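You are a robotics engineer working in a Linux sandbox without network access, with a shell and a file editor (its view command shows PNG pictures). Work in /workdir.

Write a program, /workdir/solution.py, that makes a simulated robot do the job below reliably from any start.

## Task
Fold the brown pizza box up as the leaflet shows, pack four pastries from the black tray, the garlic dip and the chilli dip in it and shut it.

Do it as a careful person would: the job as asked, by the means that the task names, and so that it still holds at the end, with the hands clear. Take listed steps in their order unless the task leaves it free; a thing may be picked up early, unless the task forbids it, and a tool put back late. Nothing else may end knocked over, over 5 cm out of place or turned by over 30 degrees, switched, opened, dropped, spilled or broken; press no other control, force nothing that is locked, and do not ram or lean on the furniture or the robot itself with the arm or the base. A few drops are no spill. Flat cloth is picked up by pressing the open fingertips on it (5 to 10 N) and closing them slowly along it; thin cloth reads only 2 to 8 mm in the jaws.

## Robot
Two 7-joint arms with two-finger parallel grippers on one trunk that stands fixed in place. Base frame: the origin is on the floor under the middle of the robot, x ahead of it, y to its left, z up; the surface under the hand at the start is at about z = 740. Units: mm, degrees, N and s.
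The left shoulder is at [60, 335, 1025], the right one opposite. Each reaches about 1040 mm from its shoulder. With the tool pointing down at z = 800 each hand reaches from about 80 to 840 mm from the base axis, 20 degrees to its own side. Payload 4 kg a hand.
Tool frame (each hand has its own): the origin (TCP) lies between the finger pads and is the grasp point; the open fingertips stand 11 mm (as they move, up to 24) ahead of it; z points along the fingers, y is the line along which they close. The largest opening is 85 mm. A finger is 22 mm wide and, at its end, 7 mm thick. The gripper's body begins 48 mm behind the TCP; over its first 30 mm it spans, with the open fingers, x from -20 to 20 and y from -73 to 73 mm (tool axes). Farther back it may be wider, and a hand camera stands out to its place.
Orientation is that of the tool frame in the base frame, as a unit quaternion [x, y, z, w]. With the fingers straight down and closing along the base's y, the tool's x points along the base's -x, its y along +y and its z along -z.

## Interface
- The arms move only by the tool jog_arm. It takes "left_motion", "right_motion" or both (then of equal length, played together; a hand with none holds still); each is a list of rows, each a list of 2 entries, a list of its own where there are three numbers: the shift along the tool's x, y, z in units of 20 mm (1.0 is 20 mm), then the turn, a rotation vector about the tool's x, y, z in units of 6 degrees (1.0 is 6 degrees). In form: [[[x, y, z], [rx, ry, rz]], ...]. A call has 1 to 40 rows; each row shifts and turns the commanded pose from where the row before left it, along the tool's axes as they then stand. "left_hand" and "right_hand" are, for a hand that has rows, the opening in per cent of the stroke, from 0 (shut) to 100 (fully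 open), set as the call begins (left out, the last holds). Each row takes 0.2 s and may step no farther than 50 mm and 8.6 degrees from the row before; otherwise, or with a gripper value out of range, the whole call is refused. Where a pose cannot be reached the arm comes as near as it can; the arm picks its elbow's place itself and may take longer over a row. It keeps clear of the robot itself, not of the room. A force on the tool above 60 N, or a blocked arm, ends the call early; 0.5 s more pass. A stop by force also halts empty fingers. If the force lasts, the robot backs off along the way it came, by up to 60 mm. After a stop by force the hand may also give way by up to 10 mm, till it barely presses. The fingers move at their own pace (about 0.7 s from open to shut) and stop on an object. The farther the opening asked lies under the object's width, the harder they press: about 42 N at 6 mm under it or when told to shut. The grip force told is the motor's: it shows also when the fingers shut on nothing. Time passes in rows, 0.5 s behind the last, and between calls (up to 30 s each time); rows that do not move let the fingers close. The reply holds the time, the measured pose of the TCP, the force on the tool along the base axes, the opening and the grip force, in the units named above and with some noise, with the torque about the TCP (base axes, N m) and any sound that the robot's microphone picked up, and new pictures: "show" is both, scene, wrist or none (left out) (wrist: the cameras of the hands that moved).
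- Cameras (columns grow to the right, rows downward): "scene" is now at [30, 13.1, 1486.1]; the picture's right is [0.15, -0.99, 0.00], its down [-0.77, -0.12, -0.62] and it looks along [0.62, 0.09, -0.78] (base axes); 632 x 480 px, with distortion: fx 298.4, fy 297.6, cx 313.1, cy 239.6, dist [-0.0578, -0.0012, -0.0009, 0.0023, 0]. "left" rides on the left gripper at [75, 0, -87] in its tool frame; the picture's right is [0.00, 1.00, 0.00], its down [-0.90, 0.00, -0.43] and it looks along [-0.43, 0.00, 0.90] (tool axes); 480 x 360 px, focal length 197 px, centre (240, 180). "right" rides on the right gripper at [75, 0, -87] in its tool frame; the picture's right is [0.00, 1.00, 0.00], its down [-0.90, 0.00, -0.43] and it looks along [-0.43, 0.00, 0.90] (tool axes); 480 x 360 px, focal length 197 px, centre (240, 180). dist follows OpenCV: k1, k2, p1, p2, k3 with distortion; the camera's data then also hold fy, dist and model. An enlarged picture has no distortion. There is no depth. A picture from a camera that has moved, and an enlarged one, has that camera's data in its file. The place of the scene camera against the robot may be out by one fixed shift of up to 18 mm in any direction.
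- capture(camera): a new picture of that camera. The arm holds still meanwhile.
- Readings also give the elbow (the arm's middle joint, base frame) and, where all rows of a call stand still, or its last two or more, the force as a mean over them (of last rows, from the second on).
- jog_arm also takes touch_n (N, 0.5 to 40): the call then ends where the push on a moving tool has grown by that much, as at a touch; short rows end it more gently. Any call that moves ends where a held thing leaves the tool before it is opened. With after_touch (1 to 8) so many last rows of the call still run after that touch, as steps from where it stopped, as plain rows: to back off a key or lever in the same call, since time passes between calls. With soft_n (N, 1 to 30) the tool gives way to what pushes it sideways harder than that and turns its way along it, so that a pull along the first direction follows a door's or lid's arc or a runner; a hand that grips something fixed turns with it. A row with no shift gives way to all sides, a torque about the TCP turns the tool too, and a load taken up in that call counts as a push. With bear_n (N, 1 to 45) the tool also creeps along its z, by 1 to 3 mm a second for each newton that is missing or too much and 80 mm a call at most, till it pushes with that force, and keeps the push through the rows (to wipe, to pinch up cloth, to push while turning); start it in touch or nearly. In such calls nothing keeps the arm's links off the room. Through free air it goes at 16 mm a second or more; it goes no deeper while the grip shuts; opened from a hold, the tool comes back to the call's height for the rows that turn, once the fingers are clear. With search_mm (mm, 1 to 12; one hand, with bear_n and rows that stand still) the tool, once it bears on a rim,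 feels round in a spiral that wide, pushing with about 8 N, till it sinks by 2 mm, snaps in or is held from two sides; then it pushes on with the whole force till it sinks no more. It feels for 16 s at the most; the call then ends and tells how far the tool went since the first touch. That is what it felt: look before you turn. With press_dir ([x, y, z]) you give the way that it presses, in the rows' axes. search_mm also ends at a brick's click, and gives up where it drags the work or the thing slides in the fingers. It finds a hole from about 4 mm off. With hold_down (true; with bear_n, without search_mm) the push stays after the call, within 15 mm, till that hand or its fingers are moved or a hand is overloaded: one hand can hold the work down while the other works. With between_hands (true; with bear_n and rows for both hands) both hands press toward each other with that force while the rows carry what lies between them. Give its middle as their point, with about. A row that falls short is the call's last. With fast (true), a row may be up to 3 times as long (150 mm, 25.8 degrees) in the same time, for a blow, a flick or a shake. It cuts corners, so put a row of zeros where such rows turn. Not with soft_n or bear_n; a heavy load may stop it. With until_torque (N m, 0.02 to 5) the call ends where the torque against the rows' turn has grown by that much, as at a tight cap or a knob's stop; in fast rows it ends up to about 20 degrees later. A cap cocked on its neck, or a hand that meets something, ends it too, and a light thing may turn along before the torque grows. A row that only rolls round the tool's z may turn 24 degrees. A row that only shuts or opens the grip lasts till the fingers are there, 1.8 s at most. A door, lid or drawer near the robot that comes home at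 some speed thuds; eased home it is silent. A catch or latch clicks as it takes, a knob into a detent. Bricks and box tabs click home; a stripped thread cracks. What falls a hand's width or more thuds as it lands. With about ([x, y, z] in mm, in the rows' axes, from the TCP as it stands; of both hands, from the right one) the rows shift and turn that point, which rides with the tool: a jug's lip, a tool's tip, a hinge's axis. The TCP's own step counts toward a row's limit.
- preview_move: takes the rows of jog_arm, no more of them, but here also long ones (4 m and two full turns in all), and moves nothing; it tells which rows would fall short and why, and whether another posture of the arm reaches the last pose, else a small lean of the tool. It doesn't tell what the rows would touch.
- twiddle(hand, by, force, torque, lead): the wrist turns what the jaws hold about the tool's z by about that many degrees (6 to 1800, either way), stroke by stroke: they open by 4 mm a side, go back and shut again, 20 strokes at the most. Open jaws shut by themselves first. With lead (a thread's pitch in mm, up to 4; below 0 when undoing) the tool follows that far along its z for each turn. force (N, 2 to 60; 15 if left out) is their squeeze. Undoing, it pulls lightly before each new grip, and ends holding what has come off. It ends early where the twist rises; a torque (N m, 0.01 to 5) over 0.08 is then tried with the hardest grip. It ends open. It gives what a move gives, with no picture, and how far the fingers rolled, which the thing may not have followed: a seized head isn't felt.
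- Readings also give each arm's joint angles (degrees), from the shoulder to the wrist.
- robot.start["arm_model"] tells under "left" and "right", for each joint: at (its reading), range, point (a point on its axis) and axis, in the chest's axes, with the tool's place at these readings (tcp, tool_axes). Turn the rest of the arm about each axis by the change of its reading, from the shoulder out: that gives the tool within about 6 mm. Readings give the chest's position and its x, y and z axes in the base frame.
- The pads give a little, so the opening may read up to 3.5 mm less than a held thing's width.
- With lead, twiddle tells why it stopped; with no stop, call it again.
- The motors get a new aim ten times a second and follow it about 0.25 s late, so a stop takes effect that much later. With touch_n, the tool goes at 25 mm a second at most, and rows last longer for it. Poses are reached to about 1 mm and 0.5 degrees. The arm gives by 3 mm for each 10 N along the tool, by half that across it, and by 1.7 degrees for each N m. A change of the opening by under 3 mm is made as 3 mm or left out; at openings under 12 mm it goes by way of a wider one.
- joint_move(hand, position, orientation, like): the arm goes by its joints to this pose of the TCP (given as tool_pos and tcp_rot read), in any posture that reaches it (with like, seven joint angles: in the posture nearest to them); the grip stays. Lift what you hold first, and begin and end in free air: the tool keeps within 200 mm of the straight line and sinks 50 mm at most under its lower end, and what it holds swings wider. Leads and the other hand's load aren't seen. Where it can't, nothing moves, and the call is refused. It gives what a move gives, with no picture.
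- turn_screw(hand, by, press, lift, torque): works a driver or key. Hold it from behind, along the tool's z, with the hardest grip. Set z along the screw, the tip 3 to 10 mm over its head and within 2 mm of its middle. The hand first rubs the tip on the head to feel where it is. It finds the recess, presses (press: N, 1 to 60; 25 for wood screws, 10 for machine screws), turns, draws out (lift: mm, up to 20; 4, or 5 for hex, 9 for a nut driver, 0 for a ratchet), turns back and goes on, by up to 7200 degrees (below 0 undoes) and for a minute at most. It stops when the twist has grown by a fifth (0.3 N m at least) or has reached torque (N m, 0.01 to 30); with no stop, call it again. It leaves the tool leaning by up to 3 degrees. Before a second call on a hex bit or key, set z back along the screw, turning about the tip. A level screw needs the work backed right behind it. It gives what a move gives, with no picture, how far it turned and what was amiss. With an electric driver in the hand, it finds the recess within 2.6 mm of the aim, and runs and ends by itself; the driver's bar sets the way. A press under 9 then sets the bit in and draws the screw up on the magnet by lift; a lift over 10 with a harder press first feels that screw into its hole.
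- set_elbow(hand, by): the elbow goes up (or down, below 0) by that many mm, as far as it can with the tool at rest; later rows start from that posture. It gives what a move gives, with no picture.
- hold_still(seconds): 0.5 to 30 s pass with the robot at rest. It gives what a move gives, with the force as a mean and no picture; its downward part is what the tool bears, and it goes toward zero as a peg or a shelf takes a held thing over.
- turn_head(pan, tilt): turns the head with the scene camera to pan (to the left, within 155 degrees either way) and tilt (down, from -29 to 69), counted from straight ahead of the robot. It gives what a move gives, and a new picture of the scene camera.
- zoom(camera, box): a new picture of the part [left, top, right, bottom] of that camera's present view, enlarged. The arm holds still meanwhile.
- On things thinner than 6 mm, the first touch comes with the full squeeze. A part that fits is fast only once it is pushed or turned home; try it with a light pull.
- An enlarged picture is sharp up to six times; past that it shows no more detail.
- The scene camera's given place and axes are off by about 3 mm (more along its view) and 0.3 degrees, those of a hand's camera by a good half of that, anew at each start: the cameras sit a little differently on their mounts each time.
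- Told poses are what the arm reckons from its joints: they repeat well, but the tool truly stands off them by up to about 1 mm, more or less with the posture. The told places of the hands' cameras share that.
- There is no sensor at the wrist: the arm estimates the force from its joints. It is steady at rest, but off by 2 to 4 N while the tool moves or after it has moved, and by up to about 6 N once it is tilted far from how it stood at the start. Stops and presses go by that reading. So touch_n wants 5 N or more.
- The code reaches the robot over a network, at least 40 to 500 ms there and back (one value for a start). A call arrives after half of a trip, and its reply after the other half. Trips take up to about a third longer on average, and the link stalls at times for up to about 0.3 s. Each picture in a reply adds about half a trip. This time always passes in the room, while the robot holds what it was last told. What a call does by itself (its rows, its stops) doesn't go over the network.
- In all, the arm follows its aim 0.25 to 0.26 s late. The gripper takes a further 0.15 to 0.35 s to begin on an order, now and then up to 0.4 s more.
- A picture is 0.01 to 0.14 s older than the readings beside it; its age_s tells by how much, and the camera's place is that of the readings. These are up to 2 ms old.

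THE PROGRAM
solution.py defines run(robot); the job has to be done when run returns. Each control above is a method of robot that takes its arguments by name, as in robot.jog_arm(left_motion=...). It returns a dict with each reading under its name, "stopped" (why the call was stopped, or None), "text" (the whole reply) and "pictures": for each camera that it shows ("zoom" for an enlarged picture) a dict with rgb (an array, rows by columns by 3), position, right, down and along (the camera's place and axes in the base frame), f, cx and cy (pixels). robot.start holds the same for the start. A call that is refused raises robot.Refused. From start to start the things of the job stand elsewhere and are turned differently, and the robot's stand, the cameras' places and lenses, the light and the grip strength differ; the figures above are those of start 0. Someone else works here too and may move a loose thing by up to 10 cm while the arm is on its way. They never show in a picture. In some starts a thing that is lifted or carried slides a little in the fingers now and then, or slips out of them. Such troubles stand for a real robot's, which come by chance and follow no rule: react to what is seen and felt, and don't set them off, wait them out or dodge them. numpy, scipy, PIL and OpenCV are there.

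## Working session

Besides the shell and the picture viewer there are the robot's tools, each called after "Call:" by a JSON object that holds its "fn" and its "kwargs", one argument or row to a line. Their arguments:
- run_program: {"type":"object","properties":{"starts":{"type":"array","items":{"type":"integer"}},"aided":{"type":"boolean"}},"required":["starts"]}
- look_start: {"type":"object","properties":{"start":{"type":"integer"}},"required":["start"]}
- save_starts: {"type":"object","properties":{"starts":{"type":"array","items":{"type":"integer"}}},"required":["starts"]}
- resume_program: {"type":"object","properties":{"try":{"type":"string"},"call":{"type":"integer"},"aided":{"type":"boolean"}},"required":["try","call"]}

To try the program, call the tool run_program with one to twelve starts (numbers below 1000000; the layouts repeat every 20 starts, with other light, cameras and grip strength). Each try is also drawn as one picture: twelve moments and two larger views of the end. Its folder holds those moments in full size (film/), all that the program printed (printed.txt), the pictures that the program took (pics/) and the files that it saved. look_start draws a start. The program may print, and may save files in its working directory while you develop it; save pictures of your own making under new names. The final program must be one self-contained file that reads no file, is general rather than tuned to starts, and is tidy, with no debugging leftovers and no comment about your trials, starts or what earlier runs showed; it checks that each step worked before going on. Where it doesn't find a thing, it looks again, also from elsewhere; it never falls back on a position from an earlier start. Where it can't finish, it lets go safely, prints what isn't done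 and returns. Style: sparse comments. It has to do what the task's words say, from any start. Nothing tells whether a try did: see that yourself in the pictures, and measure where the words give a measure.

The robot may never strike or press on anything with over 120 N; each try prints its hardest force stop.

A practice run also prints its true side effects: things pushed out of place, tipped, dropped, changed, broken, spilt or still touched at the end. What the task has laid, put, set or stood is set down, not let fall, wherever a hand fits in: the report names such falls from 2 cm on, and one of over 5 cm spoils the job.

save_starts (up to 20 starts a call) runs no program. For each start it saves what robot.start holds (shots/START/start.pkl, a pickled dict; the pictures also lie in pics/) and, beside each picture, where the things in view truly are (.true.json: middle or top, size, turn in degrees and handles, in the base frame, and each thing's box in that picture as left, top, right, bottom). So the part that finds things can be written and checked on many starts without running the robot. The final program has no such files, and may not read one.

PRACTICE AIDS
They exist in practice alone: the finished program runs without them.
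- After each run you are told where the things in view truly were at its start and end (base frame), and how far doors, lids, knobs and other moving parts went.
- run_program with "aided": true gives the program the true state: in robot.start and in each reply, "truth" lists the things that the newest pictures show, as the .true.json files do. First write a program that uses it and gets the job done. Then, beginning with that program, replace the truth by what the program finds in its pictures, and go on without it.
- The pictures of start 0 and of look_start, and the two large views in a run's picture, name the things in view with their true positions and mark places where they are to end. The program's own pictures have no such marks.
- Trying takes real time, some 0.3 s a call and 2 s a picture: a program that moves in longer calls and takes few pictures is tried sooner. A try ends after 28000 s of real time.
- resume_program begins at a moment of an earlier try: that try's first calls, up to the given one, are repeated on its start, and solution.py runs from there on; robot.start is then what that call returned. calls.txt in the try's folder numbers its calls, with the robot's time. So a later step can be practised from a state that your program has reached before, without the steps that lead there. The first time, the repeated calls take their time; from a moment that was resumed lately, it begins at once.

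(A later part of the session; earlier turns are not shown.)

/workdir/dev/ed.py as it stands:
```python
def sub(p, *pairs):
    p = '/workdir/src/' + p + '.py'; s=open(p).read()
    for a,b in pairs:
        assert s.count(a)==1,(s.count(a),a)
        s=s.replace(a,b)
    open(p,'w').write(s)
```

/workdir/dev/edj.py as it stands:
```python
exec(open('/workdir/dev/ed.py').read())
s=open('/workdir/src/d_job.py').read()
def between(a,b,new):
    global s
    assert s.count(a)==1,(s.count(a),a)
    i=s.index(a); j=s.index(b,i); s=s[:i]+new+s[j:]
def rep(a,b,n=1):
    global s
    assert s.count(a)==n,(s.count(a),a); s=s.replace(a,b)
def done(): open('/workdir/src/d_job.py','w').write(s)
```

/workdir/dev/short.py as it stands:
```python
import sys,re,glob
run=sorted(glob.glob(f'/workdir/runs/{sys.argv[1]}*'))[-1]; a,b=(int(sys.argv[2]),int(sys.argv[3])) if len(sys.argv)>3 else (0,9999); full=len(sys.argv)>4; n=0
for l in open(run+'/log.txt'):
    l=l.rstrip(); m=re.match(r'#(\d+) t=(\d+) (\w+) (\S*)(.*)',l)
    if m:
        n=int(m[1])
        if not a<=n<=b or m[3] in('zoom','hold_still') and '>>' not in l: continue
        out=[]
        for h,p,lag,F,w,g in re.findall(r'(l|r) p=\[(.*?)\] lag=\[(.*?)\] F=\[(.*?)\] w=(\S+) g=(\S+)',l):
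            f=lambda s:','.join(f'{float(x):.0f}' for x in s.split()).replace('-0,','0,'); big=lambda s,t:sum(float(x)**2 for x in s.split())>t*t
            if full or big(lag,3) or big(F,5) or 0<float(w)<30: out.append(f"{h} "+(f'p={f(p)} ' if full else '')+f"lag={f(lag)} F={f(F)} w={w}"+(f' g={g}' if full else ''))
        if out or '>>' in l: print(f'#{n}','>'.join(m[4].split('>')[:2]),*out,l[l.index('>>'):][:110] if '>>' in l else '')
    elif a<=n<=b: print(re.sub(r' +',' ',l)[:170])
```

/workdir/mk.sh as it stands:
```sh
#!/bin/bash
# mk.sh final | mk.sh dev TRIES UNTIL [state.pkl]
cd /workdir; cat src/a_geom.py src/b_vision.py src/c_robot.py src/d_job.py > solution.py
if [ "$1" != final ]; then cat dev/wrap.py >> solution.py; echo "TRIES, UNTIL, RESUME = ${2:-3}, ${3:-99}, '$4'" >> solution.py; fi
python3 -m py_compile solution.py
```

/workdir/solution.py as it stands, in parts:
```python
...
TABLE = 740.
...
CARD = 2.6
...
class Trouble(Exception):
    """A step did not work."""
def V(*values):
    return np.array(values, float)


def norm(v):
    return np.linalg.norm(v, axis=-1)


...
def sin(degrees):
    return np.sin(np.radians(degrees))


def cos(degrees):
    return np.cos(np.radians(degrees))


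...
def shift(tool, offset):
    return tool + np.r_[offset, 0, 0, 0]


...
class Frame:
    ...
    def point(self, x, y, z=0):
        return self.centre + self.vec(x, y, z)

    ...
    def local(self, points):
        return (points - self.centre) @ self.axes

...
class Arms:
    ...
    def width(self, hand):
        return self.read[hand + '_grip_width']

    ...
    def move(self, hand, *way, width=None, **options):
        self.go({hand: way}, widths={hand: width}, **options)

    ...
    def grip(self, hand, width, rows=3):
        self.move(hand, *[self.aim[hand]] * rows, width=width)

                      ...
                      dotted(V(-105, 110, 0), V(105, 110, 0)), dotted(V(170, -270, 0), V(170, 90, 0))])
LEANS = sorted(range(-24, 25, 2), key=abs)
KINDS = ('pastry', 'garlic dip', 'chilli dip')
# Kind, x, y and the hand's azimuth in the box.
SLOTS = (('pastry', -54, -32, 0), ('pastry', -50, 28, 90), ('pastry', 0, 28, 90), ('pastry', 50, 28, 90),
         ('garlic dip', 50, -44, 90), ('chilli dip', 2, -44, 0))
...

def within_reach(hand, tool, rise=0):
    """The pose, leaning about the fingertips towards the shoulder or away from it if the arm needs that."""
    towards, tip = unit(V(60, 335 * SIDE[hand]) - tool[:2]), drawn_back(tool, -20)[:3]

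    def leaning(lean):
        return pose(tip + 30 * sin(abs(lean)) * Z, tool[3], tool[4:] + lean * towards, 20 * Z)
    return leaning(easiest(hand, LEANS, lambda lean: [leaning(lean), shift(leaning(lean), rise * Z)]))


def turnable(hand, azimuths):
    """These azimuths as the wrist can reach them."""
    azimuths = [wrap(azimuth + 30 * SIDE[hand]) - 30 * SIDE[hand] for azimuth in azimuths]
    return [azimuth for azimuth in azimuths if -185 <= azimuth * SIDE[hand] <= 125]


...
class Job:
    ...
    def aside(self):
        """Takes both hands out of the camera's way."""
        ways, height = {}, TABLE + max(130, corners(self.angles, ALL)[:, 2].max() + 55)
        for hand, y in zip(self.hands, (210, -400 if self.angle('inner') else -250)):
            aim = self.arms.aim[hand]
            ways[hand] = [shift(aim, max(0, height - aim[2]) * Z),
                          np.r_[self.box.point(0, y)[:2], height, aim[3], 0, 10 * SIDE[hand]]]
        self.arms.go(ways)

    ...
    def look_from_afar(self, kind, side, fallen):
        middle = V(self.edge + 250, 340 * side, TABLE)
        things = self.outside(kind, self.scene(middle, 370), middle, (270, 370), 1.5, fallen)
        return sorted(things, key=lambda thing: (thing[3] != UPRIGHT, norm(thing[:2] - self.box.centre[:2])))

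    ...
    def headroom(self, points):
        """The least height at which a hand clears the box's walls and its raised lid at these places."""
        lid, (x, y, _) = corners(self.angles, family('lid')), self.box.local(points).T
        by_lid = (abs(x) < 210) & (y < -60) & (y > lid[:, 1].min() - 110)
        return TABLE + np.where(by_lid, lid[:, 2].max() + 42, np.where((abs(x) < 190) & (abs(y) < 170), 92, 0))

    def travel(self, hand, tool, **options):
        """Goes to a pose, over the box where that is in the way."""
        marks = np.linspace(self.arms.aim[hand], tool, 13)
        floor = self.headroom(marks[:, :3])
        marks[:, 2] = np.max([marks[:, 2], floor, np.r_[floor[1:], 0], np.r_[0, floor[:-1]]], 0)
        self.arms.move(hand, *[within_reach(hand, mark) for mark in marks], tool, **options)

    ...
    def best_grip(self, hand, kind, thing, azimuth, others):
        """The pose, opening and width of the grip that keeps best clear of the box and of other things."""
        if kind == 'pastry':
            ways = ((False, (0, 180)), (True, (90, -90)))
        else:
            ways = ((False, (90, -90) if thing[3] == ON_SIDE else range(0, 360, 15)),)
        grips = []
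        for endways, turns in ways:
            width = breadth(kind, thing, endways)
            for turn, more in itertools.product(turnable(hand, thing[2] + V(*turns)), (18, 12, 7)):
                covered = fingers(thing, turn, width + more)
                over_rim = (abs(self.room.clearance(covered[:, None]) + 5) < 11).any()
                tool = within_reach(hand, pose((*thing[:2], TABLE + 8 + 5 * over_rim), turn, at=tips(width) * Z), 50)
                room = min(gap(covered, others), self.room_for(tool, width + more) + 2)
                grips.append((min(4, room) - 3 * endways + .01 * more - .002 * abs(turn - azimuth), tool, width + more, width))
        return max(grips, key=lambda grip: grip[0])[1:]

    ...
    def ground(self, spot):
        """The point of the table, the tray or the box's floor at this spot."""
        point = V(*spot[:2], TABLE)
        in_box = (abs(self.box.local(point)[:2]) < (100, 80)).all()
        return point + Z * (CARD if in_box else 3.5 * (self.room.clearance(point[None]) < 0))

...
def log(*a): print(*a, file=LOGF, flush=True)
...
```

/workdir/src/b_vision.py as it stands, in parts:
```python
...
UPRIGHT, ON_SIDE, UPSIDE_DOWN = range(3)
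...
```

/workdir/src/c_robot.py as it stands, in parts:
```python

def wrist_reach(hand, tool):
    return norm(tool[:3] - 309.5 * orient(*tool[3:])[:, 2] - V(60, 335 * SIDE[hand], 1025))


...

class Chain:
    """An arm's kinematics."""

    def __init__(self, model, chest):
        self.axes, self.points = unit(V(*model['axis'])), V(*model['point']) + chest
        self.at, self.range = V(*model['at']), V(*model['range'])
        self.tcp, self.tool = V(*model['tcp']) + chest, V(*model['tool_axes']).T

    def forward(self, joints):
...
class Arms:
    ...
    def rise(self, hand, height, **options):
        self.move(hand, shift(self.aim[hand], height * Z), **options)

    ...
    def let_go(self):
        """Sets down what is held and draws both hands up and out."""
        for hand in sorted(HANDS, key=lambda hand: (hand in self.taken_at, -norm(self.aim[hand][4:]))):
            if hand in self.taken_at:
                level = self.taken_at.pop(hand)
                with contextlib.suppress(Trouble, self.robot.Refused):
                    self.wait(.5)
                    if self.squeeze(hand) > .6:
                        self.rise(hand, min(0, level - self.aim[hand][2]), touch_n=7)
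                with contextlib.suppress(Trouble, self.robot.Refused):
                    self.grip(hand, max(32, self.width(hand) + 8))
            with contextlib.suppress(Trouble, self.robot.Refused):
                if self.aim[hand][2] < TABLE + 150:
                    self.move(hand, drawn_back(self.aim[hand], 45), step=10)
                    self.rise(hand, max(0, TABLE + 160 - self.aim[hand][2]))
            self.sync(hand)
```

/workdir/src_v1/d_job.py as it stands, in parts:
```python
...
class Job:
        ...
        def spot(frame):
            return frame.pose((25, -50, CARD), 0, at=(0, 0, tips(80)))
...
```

```bash
cd /workdir && python3 - <<'E'
exec(open('/workdir/dev/edj.py').read())
rep("grips.append((min(4, room) - 3 * endways + .01 * more - .002 * abs(turn - azimuth), tool, width + more, width))",
    "worth = min(4, room) - 3 * endways - .1 * over_rim + .01 * more - .002 * abs(turn - azimuth)\n                grips.append((worth, tool, width + more, width))")
done()
E
cat > dev/slip.py <<'E'

# forced slips: DROPS[n] = (x, y in box frame, height of TCP, roll of the hand about its closing axis)
COUNT = collections.Counter() if 'collections' in globals() else __import__('collections').Counter()
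_carry = Job.carry_to_wall
def carry(self, hand, place):
    n = len(self.packed); COUNT[n] += 1
    if COUNT[n] > 1 or n not in DROPS: return _carry(self, hand, place)
    x, y, z, turn, lean = DROPS[n]
    at = np.r_[self.box.point(x, y, z), self.arms.aim[hand][3] + turn, 0, 0]
    self.travel(hand, np.r_[at[:2], max(at[2], self.headroom(at[:3])), at[3:]])
    if lean: self.arms.move(hand, np.r_[at[:4], lean * V(cos(at[3]), sin(at[3]))])
    self.arms.grip(hand, self.arms.width(hand) + 8)
    log('FORCED SLIP', n)
    raise Trouble('forced slip')
Job.carry_to_wall = carry
_take = Job.take
def take(self, hand, kind, thing, azimuth):
    log('   TAKE', hand, kind, thing, [(t['centre'], t.get('yaw'), t.get('tilt')) for t in self.arms.read.get('truth') or [] if t['name'] == kind and norm(V(*t['centre'][:2]) - thing[:2]) < 50])
    return _take(self, hand, kind, thing, azimuth)
Job.take = take
_outside = Job.outside
def outside(self, kind, view, middle, *a):
    r = _outside(self, kind, view, middle, *a)
    if self.lost is not None: log('   SEEN', r[:2], [(t['centre'], t.get('yaw'), t.get('tilt')) for t in self.arms.read.get('truth') or [] if t['name'] == kind and norm(V(*t['centre'][:2]) - (r[0] if r else middle)[:2]) < (40 if r else 200)])
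    return r
Job.outside = outside
E
./mk.sh dev 4 99 /workdir/runs/052_start208/state12.pkl && cat dev/slip.py >> solution.py && echo "DROPS = {0: (0, 140, 70, 30, 0), 1: (0, 20, 100, 20, 0), 2: (-20, 150, 75, 0, 40), 3: (0, 80, 95, 40, 0), 4: (150, -200, 70, 0, 45), 5: (0, 0, 100, 0, 0)}" >> solution.py
```

```text
(no output)
```

Call:
{"fn": "resume_program", "kwargs": {
  "try": "052_start208",
  "call": 233,
  "aided": true
}}

```text
start 208: the program ran to its end; ended at 1062 s after 187 calls; force stops 0; side effects: none; picture: runs/057_start208/film.png
truly, at the start (base frame, mm): brown pizza box middle [461.0, 86.0, 741.0], turned -178.0 degrees; pastry middle [567.0, 383.0, 755.0], turned -85.0 degrees; brown pizza box inside top [461.0, 84.0, 743.0], turned -178.0 degrees; pastry middle [635.0, 388.0, 755.0], turned -82.0 degrees; pastry middle [431.0, 373.0, 755.0], turned -91.0 degrees; pastry middle [499.0, 378.0, 755.0], turned -88.0 degrees; garlic dip middle [662.0, -343.0, 756.0], turned -107.0 degrees; chilli dip middle [576.0, -318.0, 756.0], turned -107.0 degrees; black tray middle [533.0, 380.0, 745.0], turned -86.0 degrees; brown pizza box right back ear middle [337.0, -24.0, 741.0], turned to 0.0 degrees (shut 90.0, open 0.0); brown pizza box inner wall middle [457.0, 250.0, 741.0], turned to -0.0 degrees (shut 90.0, open 0.0); brown pizza box right lid wing middle [351.0, -130.0, 741.0], turned to 0.0 degrees (shut 90.0, open 0.0); brown pizza box back wall middle [464.0, -21.0, 741.0], turned to -0.0 degrees (shut 90.0, open 0.0); brown pizza box wall top middle [458.0, 222.0, 741.0], turned to -0.0 degrees (shut 90.0, open 0.0); brown pizza box lid middle [467.0, -123.0, 741.0], turned to 0.0 degrees (shut 90.0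, open 0.0); brown pizza box right side middle [334.0, 82.0, 741.0], turned to 0.0 degrees (shut 90.0, open 0.0)
truly, at the end (base frame, mm): brown pizza box middle [477.0, 92.0, 741.0], turned -180.0 degrees; pastry middle [421.0, 60.0, 754.0], turned 1.0 degrees; brown pizza box inside top [477.0, 90.0, 743.0], turned -180.0 degrees; pastry middle [425.0, 118.0, 754.0], turned -90.0 degrees; pastry middle [476.0, 115.0, 754.0], turned -90.0 degrees; pastry middle [527.0, 118.0, 754.0], turned -89.0 degrees; garlic dip middle [626.0, -107.0, 752.0], turned -105.0 degrees; chilli dip middle [576.0, -318.0, 756.0], turned -107.0 degrees; brown pizza box left lid wing middle [573.0, -81.0, 836.0], turned to 97.0 degrees (shut 90.0, open 0.0); brown pizza box lid flap middle [479.0, -150.0, 886.0], turned to 59.8 degrees (shut 90.0, open 0.0); brown pizza box lid middle [478.0, -91.0, 819.0], turned to -0.5 degrees (shut 90.0, open 0.0); brown pizza box left back ear middle [550.0, 13.0, 767.0], turned to 86.6 degrees (shut 90.0, open 0.0); brown pizza box back wall middle [478.0, -10.0, 757.0], turned to 37.5 degrees (shut 90.0, open 0.0); brown pizza box left side middle [578.0, 93.0, 767.0], turned to 90.5 degrees (shut 90.0, open 0.0); box leaflet middle [832.0, 48.0, 873.0], turned -97.0 degrees; black tray middle [533.0, 380.0, 745.0], turned -86.0 degrees
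truly, parts that move: brown pizza box right back ear turns from 90 (shut) to 0 (open) degrees: 0 at the start, -64.3 to 147.7 on the way, 86 at the end; brown pizza box inner wall turns from 90 (shut) to 0 (open) degrees: -0 at the start, -0 to 109 on the way, 92.1 at the end; brown pizza box right lid wing turns from 90 (shut) to 0 (open) degrees: 0 at the start, 0 to 162.3 on the way, 96.4 at the end; brown pizza box back wall turns from 90 (shut) to 0 (open) degrees: -0 at the start, -0 to 90.8 on the way, 37.5 at the end; brown pizza box wall top turns from 90 (shut) to 0 (open) degrees: -0 at the start, -0.3 to 97.6 on the way, 87.1 at the end; brown pizza box lid turns from 90 (shut) to 0 (open) degrees: 0 at the start, -1.1 to 2.5 on the way, -0.5 at the end; brown pizza box right side turns from 90 (shut) to 0 (open) degrees: 0 at the start, 0 to 157 on the way, 90 at the end; brown pizza box lid flap turns from 90 (shut) to 0 (open) degrees: 0 at the start, 0 to 111.1 on the way, 59.8 at the end
TROUBLE #241 forced slip ['pack:1528', 'carry:1689']
TROUBLE #302 forced slip ['pack:1528', 'carry:1689']
TROUBLE #323 the pastry is not where it was seen ['pack:1523', 'take:1694', 'take:1465']
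TROUBLE #335 stopped in row 2 (left hand): the held thing left the tool; the commanded pose is now the measured one ['pack:1527', 'rise:669', 'move:666']
TROUBLE #351 forced slip ['pack:1528', 'carry:1689']
TROUBLE #379 forced slip ['pack:1528', 'carry:1689']
TROUBLE #409 a pose was out of reach ['pack:1528', 'carry:1686', 'move:666']
TROUBLE #415 a pose was out of reach ['pack:1516', 'aside:804', 'go:659']
TROUBLE #417 a pose was out of reach ['pack:1516', 'aside:804', 'go:659']
TROUBLE #419 a pose was out of reach ['pack:1516', 'aside:804', 'go:659']
FAILED pack a garlic dip a pose was out of reach
```

```bash
cd /workdir && grep -E "TAKE|SEEN|FORCED|TROUBLE|===" runs/057_start208/log.txt | sed 's/  */ /g' | cut -c1-200; python3 dev/short.py 057 404 421 full | cut -c1-230
```

```text
=== 12 pack a pastry from call 233
 TAKE left pastry [431. 373. 90.4 0. ] [([431.0, 373.0, 755.0], -91.0, 0)]
FORCED SLIP 0
TROUBLE forced slip ['pack:1528', 'carry:1689']
 SEEN [array([412.6, 219.3, 97.5, 2. ]), array([504.1, 379.8, 90.7, 0. ])] [([408.0, 217.0, 752.0], -78.0, 180)]
 TAKE left pastry [412.6 219.3 97.5 2. ] [([408.0, 217.0, 752.0], -78.0, 180)]
 SEEN [array([409.6, 214.3, 105. , 2. ])] [([408.0, 217.0, 752.0], -78.0, 180)]
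 SEEN [array([405., 511., 0., 2.])] [([402.0, 509.0, 752.0], -2.0, 180)]
 SEEN [array([408., 510., 0., 1.])] [([406.0, 508.0, 758.0], 0.0, 90)]
 SEEN [array([411., 511., 175., 0.])] [([409.0, 508.0, 751.0], -3.0, 0)]
=== 13 pack a pastry from call 294
 TAKE left pastry [498.5 377.5 93.2 0. ] [([499.0, 378.0, 755.0], -88.0, 0)]
FORCED SLIP 1
TROUBLE forced slip ['pack:1528', 'carry:1689']
 SEEN [array([480.8, 112.8, 113.4, 0. ])] [([479.0, 112.0, 754.0], -67.0, 0)]
 TAKE left pastry [480.8 112.8 113.4 0. ] [([479.0, 112.0, 754.0], -67.0, 0)]
 SEEN [array([477.8, 114.8, 113.8, 0. ])] [([479.0, 112.0, 754.0], -67.0, 0)]
=== 14 pack a pastry from call 321
 TAKE left pastry [425. 101.5 91.3 0. ] [([421.0, 61.0, 754.0], 1.0, 0), ([427.0, 119.0, 754.0], -90.0, 0)]
TROUBLE the pastry is not where it was seen ['pack:1523', 'take:1694', 'take:1465']
 SEEN [] [([421.0, 61.0, 754.0], 1.0, 0), ([427.0, 119.0, 754.0], -90.0, 0)]
 SEEN [array([567.5, 383.5, 96.3, 0. ]), array([635. , 388. , 98.7, 0. ])] [([567.0, 383.0, 755.0], -85.0, 0)]
 TAKE left pastry [567.5 383.5 96.3 0. ] [([567.0, 383.0, 755.0], -85.0, 0)]
 SEEN [array([567.5, 386.5, 96. , 0. ]), array([634.5, 391.5, 97.9, 0. ])] [([567.0, 383.0, 755.0], -85.0, 0)]
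TROUBLE stopped in row 2 (left hand): the held thing left the tool; the commanded pose is now the measured one ['pack:1527', 'rise:669', 'move:666', 'go:659']
 SEEN [array([571.5, 385.5, 96.9, 0. ]), array([639. , 391.5, 98.5, 0. ])] [([568.0, 382.0, 755.0], -84.0, 0)]
 TAKE left pastry [571.5 385.5 96.9 0. ] [([568.0, 382.0, 755.0], -84.0, 0)]
 SEEN [array([567.5, 385.5, 97.1, 0. ]), array([633.5, 390.5, 97.7, 0. ])] [([568.0, 382.0, 755.0], -84.0, 0)]
FORCED SLIP 2
TROUBLE forced slip ['pack:1528', 'carry:1689']
 SEEN [array([467.5, 219.9, 113.8, 0. ])] [([463.0, 216.0, 751.0], -66.0, 0)]
 TAKE left pastry [467.5 219.9 113.8 0. ] [([463.0, 216.0, 751.0], -66.0, 0)]
 SEEN [array([462.5, 221.9, 114.5, 0. ])] [([463.0, 216.0, 751.0], -66.0, 0)]
=== 15 pack a pastry from call 371
 TAKE left pastry [635. 388. 98.8 0. ] [([635.0, 388.0, 755.0], -82.0, 0)]
FORCED SLIP 3
TROUBLE forced slip ['pack:1528', 'carry:1689']
 SEEN [array([475.9, 207.8, 22.3, 0. ])] [([473.0, 206.0, 751.0], -156.0, 0)]
 TAKE left pastry [475.9 207.8 22.3 0. ] [([473.0, 206.0, 751.0], -156.0, 0)]
 SEEN [array([517.9, 241.8, 21.9, 0. ])] [([523.0, 237.0, 751.0], -157.0, 0)]
 SEEN [array([524.9, 241.8, 21.7, 0. ])] [([523.0, 237.0, 751.0], -157.0, 0)]
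=== 16 pack a garlic dip from call 400
 TAKE right garlic dip [ 662. -341.5 0. 0. ] [([662.0, -343.0, 756.0], -107.0, 0)]
TROUBLE a pose was out of reach ['pack:1528', 'carry:1686', 'move:666', 'go:659']
TROUBLE a pose was out of reach ['pack:1516', 'aside:804', 'go:659']
TROUBLE a pose was out of reach ['pack:1516', 'aside:804', 'go:659']
TROUBLE a pose was out of reach ['pack:1516', 'aside:804', 'go:659']
#404 pack:1523>take:1694 r p=662,-342,815,30,0,0 lag=0,1,-1 F=1,0,-0 w=62.0 g=0.1 
#405 pack:1523>take:1694 r p=662,-342,770,30,0,0 lag=-1,1,-1 F=2,0,0 w=62.0 g=0.1 
#406 pack:1523>take:1694 r p=662,-342,770,30,0,0 lag=-1,1,-0 F=2,0,0 w=42.0 g=9.2 
#407 pack:1527 r p=662,-342,803,30,0,0 lag=0,1,-0 F=1,0,-2 w=42.0 g=8.4 
#408 pack:1528>travel:1356 r p=630,-106,948,30,0,0 lag=-1,0,-0 F=1,0,-2 w=42.0 g=8.6 
#409 pack:1528 r p=630,-106,810,30,39,22 lag=-2,0,74 F=2,1,-0 w=42.0 g=8.3 >> right hand out of reach, approached as far as the arm can: row 3 (row 3: joint 6 at its end (1 is at the sh
TROUBLE a pose was out of reach ['pack:1528', 'carry:1686', 'move:666', 'go:659']
 EST Rs=90 Ls=90 Rfe=90 Lfe=90 Rbe=84 Lbe=86 fw=90 wt=88 iw=92 bw=37 flap=58 Rw=95 Lw=97 clicks 2 edge 301.0
#410 t=1038 hold_still
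#411  r p=627,-106,770,30,18,10 lag=0,0,0 F=1,0,-1 w=42.0 g=8.8 
#412  r p=627,-106,770,30,18,10 lag=0,0,0 F=2,0,-1 w=50.0 g=0.1 
#413  r p=641,-99,812,30,18,10 lag=-1,-1,0 F=0,0,-2 w=50.0 g=0.0 
#414  r p=641,-99,900,30,18,10 lag=-3,-1,-66 F=2,0,-3 w=50.0 g=0.1 >> right hand out of reach, approached as far as the arm can: row 1 (row 1: joint 4, 6 at its end (1 is at the
#415 pack:1516>aside:804 l p=476,303,961,90,0,10 lag=4,219,-46 F=0,2,-0 w=42.8 g=0.0 r p=482,-307,961,30,0,-10 lag=156,207,-111 F=2,0,-2 w=50.0 g=0.0 >> right hand out of reach, approached as far as the arm can: row 1 (row 1: join
TROUBLE a pose was out of reach ['pack:1516', 'aside:804', 'go:659']
 EST Rs=90 Ls=90 Rfe=90 Lfe=90 Rbe=84 Lbe=86 fw=90 wt=88 iw=92 bw=37 flap=58 Rw=95 Lw=97 clicks 2 edge 301.0
#416  r p=651,-92,892,30,17,10 lag=-12,-7,-34 F=2,0,-2 w=50.0 g=0.0 >> right hand out of reach, approached as far as the arm can: row 2 (row 2: joint 4, 6 at its end (1 is at the
#417 pack:1516>aside:804 l p=476,303,961,90,0,10 lag=3,219,-31 F=0,0,0 w=42.8 g=0.0 r p=482,-307,961,30,0,-10 lag=156,208,-104 F=3,1,-2 w=50.0 g=0.0 >> right hand out of reach, approached as far as the arm can: row 1 (row 1: joint
TROUBLE a pose was out of reach ['pack:1516', 'aside:804', 'go:659']
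 EST Rs=90 Ls=90 Rfe=90 Lfe=90 Rbe=84 Lbe=86 fw=90 wt=88 iw=92 bw=37 flap=58 Rw=95 Lw=97 clicks 2 edge 301.0
#418  r p=650,-91,900,30,17,10 lag=-11,-7,-35 F=2,0,-2 w=50.0 g=0.0 >> right hand out of reach, approached as far as the arm can: row 2 (row 2: joint 4, 6 at its end (1 is at the
#419 pack:1516>aside:804 l p=476,303,961,90,0,10 lag=3,219,-20 F=0,1,-1 w=42.8 g=0.1 r p=482,-307,961,30,0,-10 lag=158,209,-96 F=2,0,-2 w=50.0 g=0.0 >> right hand out of reach, approached as far as the arm can: row 1 (row 1: joint
TROUBLE a pose was out of reach ['pack:1516', 'aside:804', 'go:659']
 EST Rs=90 Ls=90 Rfe=90 Lfe=90 Rbe=84 Lbe=86 fw=90 wt=88 iw=92 bw=37 flap=58 Rw=95 Lw=97 clicks 2 edge 301.0
#420  r p=652,-90,907,30,16,10 lag=-11,-7,-35 F=1,-1,-2 w=50.0 g=0.1 >> right hand out of reach, approached as far as the arm can: row 2 (row 2: joint 4, 6 at its end (1 is at the
```

View /workdir/runs/057_start208/film.png

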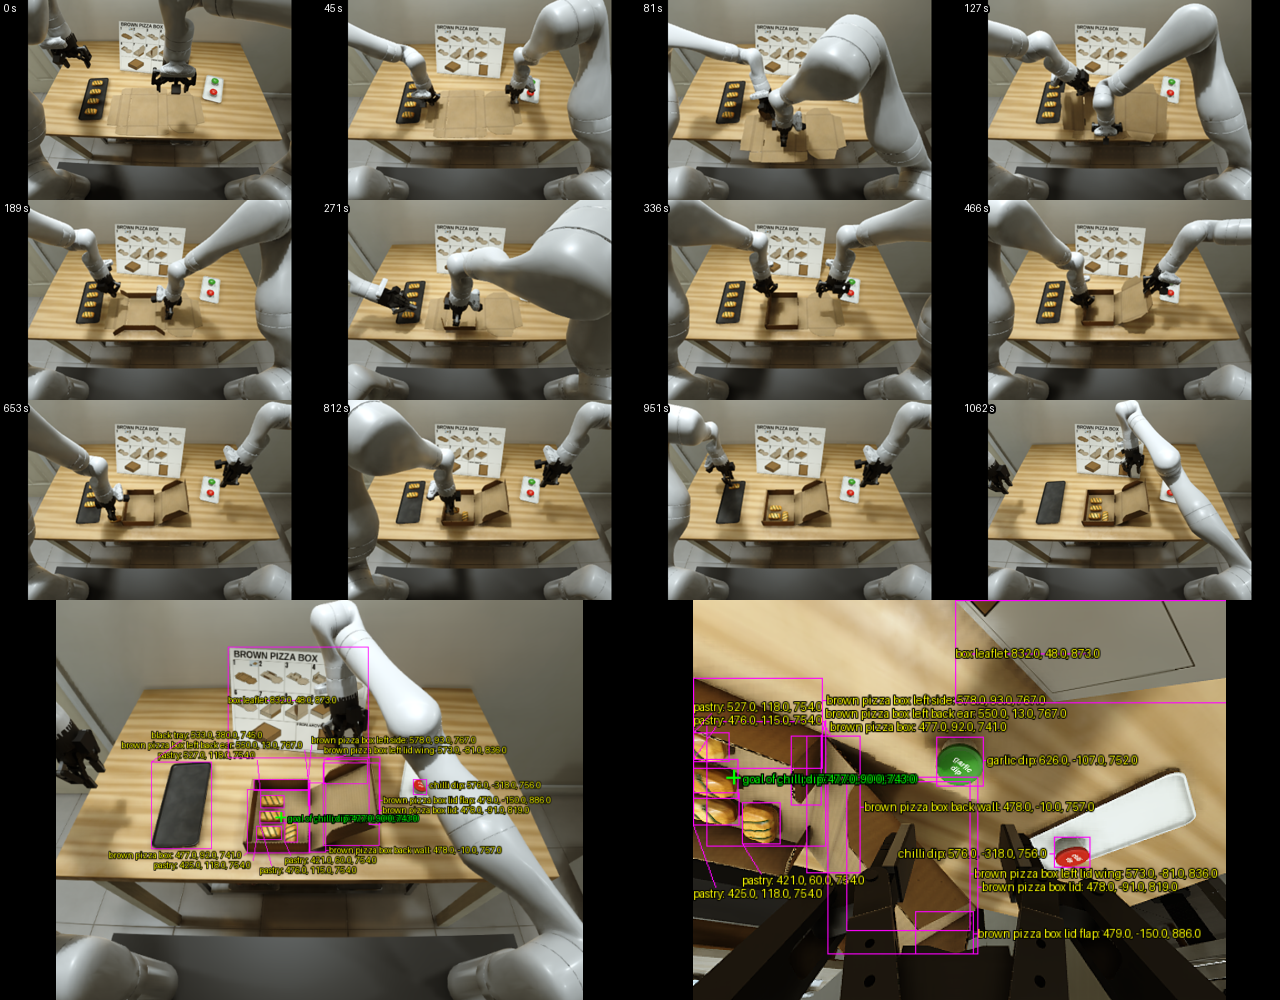

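```bash
cd /workdir && grep -E "^#(33[2-5]|34[4-6]) " runs/057_start208/log.txt | sed 's/  */ /g' | cut -c1-260
```

```text
#332 t=852 jog_arm pack:1523>take:1694>take:1473>grip_lightly:1391 l p=[567.5 386.5 771.1 96. 0. 0. ] lag=[-1.7 0.3 -0.8] F=[-0.2 1.1 0.6] w=54.0 g=0.1 
#333 t=854 jog_arm pack:1523>take:1694>take:1473>grip_lightly:1392 l p=[567.5 386.5 771.1 96. 0. 0. ] lag=[-1.8 0.2 -1. ] F=[0.1 1.2 0.7] w=32.0 g=0.3 >> stopped in row 3 (left hand): the held thing left the tool; the commanded pose is now the measured one
#334 t=857 jog_arm pack:1523>take:1694>take:1473>grip_lightly:1392 l p=[567.5 386.5 771.1 96. 0. 0. ] lag=[0.2 0. 0.4] F=[ 0.1 1.9 -0.6] w=29.2 g=19.8 
#335 t=858 jog_arm pack:1527 l p=[567.5 386.5 804.1 96. 0. 0. ] lag=[ -0.5 0.5 -19. ] F=[ 0.9 2.3 -1.5] w=31.2 g=2.0 >> stopped in row 2 (left hand): the held thing left the tool; the commanded pose is now the measured one
#344 t=880 jog_arm pack:1523>take:1694>take:1461>travel:1356 l p=[573.7 367.6 821.1 96.9 0. 0. ] lag=[ 0.6 -0.1 0.3] F=[0.1 0.6 0.5] w=54.0 g=0.0 
#345 t=883 jog_arm pack:1523>take:1694>take:1473>grip_lightly:1390 l p=[567.5 385.5 816.1 97.1 0. 0. ] lag=[0.3 0.2 0.4] F=[1. 1.2 0.7] w=54.0 g=0.0 
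#346 t=886 jog_arm pack:1523>take:1694>take:1473>grip_lightly:1391 l p=[567.5 385.5 771.1 97.1 0. 0. ] lag=[ 0.2 -0.5 0. ] F=[0.8 1.7 0.9] w=54.0 g=0.1 
```

```bash
cd /workdir && python3 - <<'E'
exec(open('/workdir/dev/edj.py').read())
i=s.index("def within_reach"); j=s.index("def turnable"); wr=s[i:j]; s=s[:i]+s[j:]
rep("LEANS = sorted(range(-24, 25, 2), key=abs)\n","")
rep("""        return sorted(things, key=lambda thing: (thing[3] != UPRIGHT, norm(thing[:2] - self.box.centre[:2])))""",
"""        return sorted((thing for thing in things if not self.in_box(thing)),
                      key=lambda thing: (thing[3] != UPRIGHT, norm(thing[:2] - self.box.centre[:2])))""")
rep("""        in_box = (abs(self.box.local(point)[:2]) < (100, 80)).all()
        return point + Z * (CARD if in_box else""","""        return point + Z * (CARD if self.in_box(spot) else""")
rep("    def outside(self, kind,","""    def in_box(self, spot):
        return (abs(self.box.local(V(*spot[:2], TABLE))[:2]) < (100, 80)).all()

    def outside(self, kind,""")
rep("ways[hand] = [shift(aim, max(0, height - aim[2]) * Z),","ways[hand] = [within_reach(hand, shift(aim, max(0, height - aim[2]) * Z)),")
done()
sub('c_robot',("class Chain:",wr+"class Chain:"),
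 ("\ndef wrist_reach","LEANS = sorted(range(-24, 25, 2), key=abs)\n\n\ndef wrist_reach"),
 ("self.rise(hand, max(0, TABLE + 160 - self.aim[hand][2]))","self.move(hand, within_reach(hand, shift(self.aim[hand], max(0, TABLE + 160 - self.aim[hand][2]) * Z)))"))
E
head -8 src/c_robot.py; tail -5 src/b_vision.py | cut -c1-60; grep -n "LEANS" src/*.py | cut -c1-120
./mk.sh dev 4 99 /workdir/runs/057_start208/state16.pkl && cat dev/slip.py >> solution.py && echo "DROPS = {4: (150, -200, 75, 0, -40), 5: (0, -20, 100, 0, 0)}" >> solution.py
```

```text
LEANS = sorted(range(-24, 25, 2), key=abs)


def wrist_reach(hand, tool):
    return norm(tool[:3] - 309.5 * orient(*tool[3:])[:, 2] - V(60, 335 * SIDE[hand], 1025))


    lying = find_lying(kind, view, xs, ys) if fallen else []
    if kind != 'pastry':
        return lying[:1] or upright
    return upright + [thing for thing in lying
                      if golden(view, thing) and gap(thing[N
src/c_robot.py:2:LEANS = sorted(range(-24, 25, 2), key=abs)
src/c_robot.py:21:    return leaning(easiest(hand, LEANS, lambda lean: [leaning(lean), shift(leaning(lean), rise * Z)]))
src/d_job.py:368:        lean = easiest(hand, LEANS, lambda lean: [finger(start, lean), finger(0, lean), shift(finger(st
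src/d_job.py:474:        lean = easiest(hand, LEANS, lambda lean: [jaws(self.box, lean), drawn_back(jaws(self.box, lean,
src/d_job.py:531:        skew = easiest(hand, LEANS[:13], lambda skew: [jaws(skew), drawn_back(jaws(skew), 120), jaws(sk
```

Call:
{"fn": "resume_program", "kwargs": {
  "try": "057_start208",
  "call": 400,
  "aided": true
}}

```text
start 208: the program ran to its end; ended at 1390 s after 144 calls; force stops 0; side effects: pz dip1 was dropped, not set down; chilli dip was let fall 5 cm into its place; picture: runs/058_start208/film.png
truly, at the start (base frame, mm): brown pizza box middle [461.0, 86.0, 741.0], turned -178.0 degrees; pastry middle [567.0, 383.0, 755.0], turned -85.0 degrees; brown pizza box inside top [461.0, 84.0, 743.0], turned -178.0 degrees; pastry middle [635.0, 388.0, 755.0], turned -82.0 degrees; pastry middle [431.0, 373.0, 755.0], turned -91.0 degrees; pastry middle [499.0, 378.0, 755.0], turned -88.0 degrees; garlic dip middle [662.0, -343.0, 756.0], turned -107.0 degrees; chilli dip middle [576.0, -318.0, 756.0], turned -107.0 degrees; black tray middle [533.0, 380.0, 745.0], turned -86.0 degrees; brown pizza box right back ear middle [337.0, -24.0, 741.0], turned to 0.0 degrees (shut 90.0, open 0.0); brown pizza box inner wall middle [457.0, 250.0, 741.0], turned to -0.0 degrees (shut 90.0, open 0.0); brown pizza box right lid wing middle [351.0, -130.0, 741.0], turned to 0.0 degrees (shut 90.0, open 0.0); brown pizza box back wall middle [464.0, -21.0, 741.0], turned to -0.0 degrees (shut 90.0, open 0.0); brown pizza box wall top middle [458.0, 222.0, 741.0], turned to -0.0 degrees (shut 90.0, open 0.0); brown pizza box lid middle [467.0, -123.0, 741.0], turned to 0.0 degrees (shut 90.0, open 0.0); brown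 pizza box right side middle [334.0, 82.0, 741.0], turned to 0.0 degrees (shut 90.0, open 0.0)
truly, at the end (base frame, mm): brown pizza box middle [477.0, 93.0, 741.0], turned -180.0 degrees; pastry middle [421.0, 61.0, 754.0], turned 1.0 degrees; brown pizza box inside top [477.0, 91.0, 743.0], turned -180.0 degrees; pastry middle [425.0, 119.0, 754.0], turned -91.0 degrees; pastry middle [476.0, 125.0, 754.0], turned -88.0 degrees; pastry middle [527.0, 119.0, 754.0], turned -90.0 degrees; garlic dip middle [527.0, 50.0, 755.0], turned 125.0 degrees; chilli dip middle [479.0, 48.0, 755.0], turned -99.0 degrees; brown pizza box wall top middle [477.0, 172.0, 793.0], turned to 87.1 degrees (shut 90.0, open 0.0); black tray middle [533.0, 380.0, 745.0], turned -86.0 degrees; brown pizza box front wall middle [477.0, 175.0, 767.0], turned to 89.4 degrees (shut 90.0, open 0.0); brown pizza box inner wall middle [477.0, 168.0, 768.0], turned to 92.1 degrees (shut 90.0, open 0.0); brown pizza box lid flap middle [477.0, 163.0, 765.0], turned to 85.2 degrees (shut 90.0, open 0.0); brown pizza box left front ear middle [549.0, 172.0, 767.0], turned to 89.6 degrees (shut 90.0, open 0.0); white tray middle [619.0, -330.0, 745.0], turned -107.0 degrees; brown pizza box lid middle [477.0, 86.0, 789.0], turned to 94.6 degrees (shut 90.0, open 0.0)
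truly, parts that move: brown pizza box right back ear turns from 90 (shut) to 0 (open) degrees: 0 at the start, 0 to 90 on the way, 89.5 at the end; brown pizza box inner wall turns from 90 (shut) to 0 (open) degrees: -0 at the start, -0 to 92.1 on the way, 92.1 at the end; brown pizza box right lid wing turns from 90 (shut) to 0 (open) degrees: 0 at the start, 0 to 96.4 on the way, 96.1 at the end; brown pizza box back wall turns from 90 (shut) to 0 (open) degrees: -0 at the start, -0 to 90.5 on the way, 87.7 at the end; brown pizza box wall top turns from 90 (shut) to 0 (open) degrees: -0 at the start, -0 to 87.1 on the way, 87.1 at the end; brown pizza box lid turns from 90 (shut) to 0 (open) degrees: 0 at the start, -2.5 to 94.6 on the way, 94.6 at the end; brown pizza box right side turns from 90 (shut) to 0 (open) degrees: 0 at the start, 0 to 90 on the way, 90 at the end; brown pizza box lid flap turns from 90 (shut) to 0 (open) degrees: 59.8 at the start, 55.4 to 120.5 on the way, 85.2 at the end
TROUBLE #410 forced slip ['pack:1532', 'carry:1693']
TROUBLE #471 forced slip ['pack:1532', 'carry:1693']
DONE 1389.8
```

```bash
cd /workdir; grep -E "TAKE|SEEN|FORCED|TROUBLE|===" runs/058_start208/log.txt | sed 's/  */ /g' | cut -c1-200; python3 dev/short.py 058 466 500 full | cut -c1-170
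```

```text
=== 16 pack a garlic dip from call 400
 TAKE right garlic dip [ 662. -341.5 0. 0. ] [([662.0, -343.0, 756.0], -107.0, 0)]
FORCED SLIP 4
TROUBLE forced slip ['pack:1532', 'carry:1693']
 SEEN [array([686.8, -69.9, 0. , 2. ])] [([690.0, -72.0, 752.0], -21.0, 180)]
 TAKE right garlic dip [686.8 -69.9 0. 2. ] [([690.0, -72.0, 752.0], -21.0, 180)]
 SEEN [array([688.8, -70.9, 0. , 2. ])] [([690.0, -72.0, 752.0], -21.0, 180)]
 SEEN [array([ 526., -434., 0., 2.])] [([527.0, -435.0, 752.0], -22.0, 180)]
 SEEN [array([ 529. , -437. , 187.5, 1. ])] [([527.0, -437.0, 760.0], 10.0, 79)]
 SEEN [array([ 529., -433., 0., 0.])] [([527.0, -434.0, 752.0], 35.0, 0)]
=== 17 pack a chilli dip from call 463
 TAKE right chilli dip [ 576.5 -316. 0. 0. ] [([576.0, -318.0, 756.0], -107.0, 0)]
FORCED SLIP 5
TROUBLE forced slip ['pack:1532', 'carry:1693']
 SEEN [array([474.8, 24.8, 0. , 2. ])] [([474.0, 23.0, 758.0], 96.0, 173)]
 TAKE left chilli dip [474.8 24.8 0. 2. ] [([474.0, 23.0, 758.0], 96.0, 173)]
 SEEN [array([473.8, 24.8, 0. , 2. ])] [([474.0, 23.0, 758.0], 96.0, 173)]
 SEEN [array([424., 512., 0., 2.])] [([423.0, 510.0, 752.0], 97.0, 180)]
 SEEN [array([430. , 524. , 352.5, 1. ])] [([427.0, 520.0, 760.0], -133.0, 79)]
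 SEEN [array([426., 523., 0., 1.])] [([427.0, 520.0, 760.0], -133.0, 79)]
 SEEN [array([426., 523., 0., 0.])] [([428.0, 519.0, 752.0], -100.0, 0)]
=== 18 shut the lid from call 524
#466 pack:1527>take:1698 r p=576,-317,815,30,0,0 lag=-2,1,1 F=0,0,-0 w=62.4 g=0.0 
#467 pack:1527>take:1698 r p=576,-317,770,30,0,0 lag=-1,0,0 F=1,1,-0 w=62.4 g=0.0 
#468 pack:1527>take:1698 r p=576,-317,770,30,0,0 lag=-1,0,1 F=1,1,-0 w=42.0 g=7.7 
#469 pack:1531 r p=576,-317,803,30,0,0 lag=-2,1,1 F=1,2,-3 w=42.0 g=8.4 
#470 pack:1532>travel:1361 r p=478,73,840,30,0,0 lag=-2,1,0 F=1,1,-1 w=42.0 g=8.2 
#471 pack:1532 r p=478,73,840,30,0,0 lag=-2,0,1 F=1,1,-1 w=50.4 g=0.2 
FORCED SLIP 5
TROUBLE forced slip ['pack:1532', 'carry:1693']
 EST Rs=90 Ls=90 Rfe=90 Lfe=90 Rbe=84 Lbe=86 fw=90 wt=88 iw=92 bw=37 flap=58 Rw=95 Lw=97 clicks 2 edge 301.0
#472 t=1201 hold_still
#473  r p=478,73,840,30,0,0 lag=-2,0,1 F=1,1,-1 w=58.4 g=0.0 
#474  r p=478,73,885,30,0,0 lag=-1,0,1 F=2,1,-2 w=58.4 g=0.0 
#475  r p=478,73,900,30,0,0 lag=-1,0,0 F=2,0,-1 w=58.4 g=0.0 
#476 pack:1520>aside:805 l p=477,303,961,90,0,10 lag=0,0,0 F=1,2,0 w=42.8 g=0.0 r p=479,-307,961,30,0,-10 lag=-1,0,1 F=1,2,-2 w=58.4 g=0.1 
 LOC [477.8 92.5],0.1 moved=0 score=0.46 err=[0.8 0.5],0.1 tilt=0 fw=89 wt=87 iw=92 lid=-2 flap=55 Lw=97
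#478 pack:1522>looks:1341 l p=478,73,890,0,0,0 lag=1,0,0 F=0,2,-1 w=85.2 g=0.0 
 SEEN [array([474.8, 24.8, 0. , 2. ])] [([474.0, 23.0, 758.0], 96.0, 173)]
 TAKE left chilli dip [474.8 24.8 0. 2. ] [([474.0, 23.0, 758.0], 96.0, 173)]
#479 pack:1527>take:1698 l p=475,25,820,0,0,0 lag=2,0,0 F=1,1,0 w=59.2 g=0.1 
 SEEN [array([473.8, 24.8, 0. , 2. ])] [([474.0, 23.0, 758.0], 96.0, 173)]
#480 pack:1527>take:1698 l p=474,25,816,-15,0,0 lag=2,0,-0 F=1,3,0 w=59.2 g=0.0 
#481 pack:1527>take:1698 l p=474,25,770,-15,0,0 lag=1,0,1 F=1,1,2 w=59.2 g=0.0 
#482 pack:1527>take:1698 l p=474,25,770,-15,0,0 lag=1,0,2 F=0,2,4 w=39.2 g=13.1 
#483 pack:1527>take:1698 l p=474,25,804,-15,0,0 lag=1,0,-0 F=0,1,-0 w=39.2 g=9.6 
#484 pack:1527>take:1698 l p=421,510,801,-15,0,0 lag=2,1,0 F=0,0,-1 w=39.2 g=9.8 
#485 pack:1527>take:1698 l p=421,510,776,-15,0,0 lag=1,1,-0 F=0,1,0 w=39.2 g=10.1 
#486 pack:1527>take:1698 l p=421,510,768,-15,0,0 lag=1,1,0 F=1,1,1 w=38.8 g=10.5 
#487 pack:1527>take:1698 l p=421,510,768,-15,0,0 lag=1,1,0 F=1,1,1 w=50.4 g=0.1 
#488 pack:1527>take:1698 l p=421,510,793,-15,0,0 lag=1,1,0 F=1,1,-2 w=50.4 g=0.2 
#489 pack:1527>take:1698 l p=403,510,820,0,0,0 lag=1,1,0 F=1,1,-1 w=58.4 g=0.0 
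 SEEN [array([424., 512., 0., 2.])] [([423.0, 510.0, 752.0], 97.0, 180)]
#490 pack:1527>take:1698 l p=424,512,828,-90,0,-0 lag=1,1,0 F=0,2,0 w=58.4 g=0.0 
#491 pack:1527>take:1698 l p=424,476,806,-90,0,-35 lag=1,1,0 F=-2,4,2 w=58.4 g=0.0 
#492 pack:1527>take:1698 l p=424,501,769,-90,0,-35 lag=2,1,1 F=-2,2,2 w=58.4 g=0.0 
#493 pack:1527>take:1698 l p=424,501,769,-90,0,-35 lag=1,0,1 F=-2,2,4 w=38.4 g=9.4 
#494 pack:1527>take:1698 l p=424,527,782,-90,0,52 lag=2,1,1 F=2,0,-1 w=38.4 g=9.5 
#495 pack:1527>take:1698 l p=424,527,781,-90,0,52 lag=2,1,0 F=2,1,-0 w=38.4 g=9.7 
#496 pack:1527>take:1698 l p=424,527,773,-90,0,52 lag=2,1,1 F=2,0,1 w=38.4 g=10.0 
#497 pack:1527>take:1698 l p=424,527,773,-90,0,52 lag=2,1,1 F=2,0,1 w=54.8 g=0.1 
#498 pack:1527>take:1698 l p=424,546,789,-90,0,52 lag=1,0,1 F=2,0,-0 w=54.8 g=0.2 
#499 pack:1527>take:1698 l p=424,512,828,-90,0,-0 lag=1,1,0 F=0,2,-0 w=54.8 g=0.0 
#500 pack:1527>take:1698 l p=406,512,820,0,0,0 lag=1,0,-0 F=0,2,1 w=58.8 g=0.0 
 SEEN [array([430. , 524. , 352.5, 1. ])] [([427.0, 520.0, 760.0], -133.0, 79)]
```

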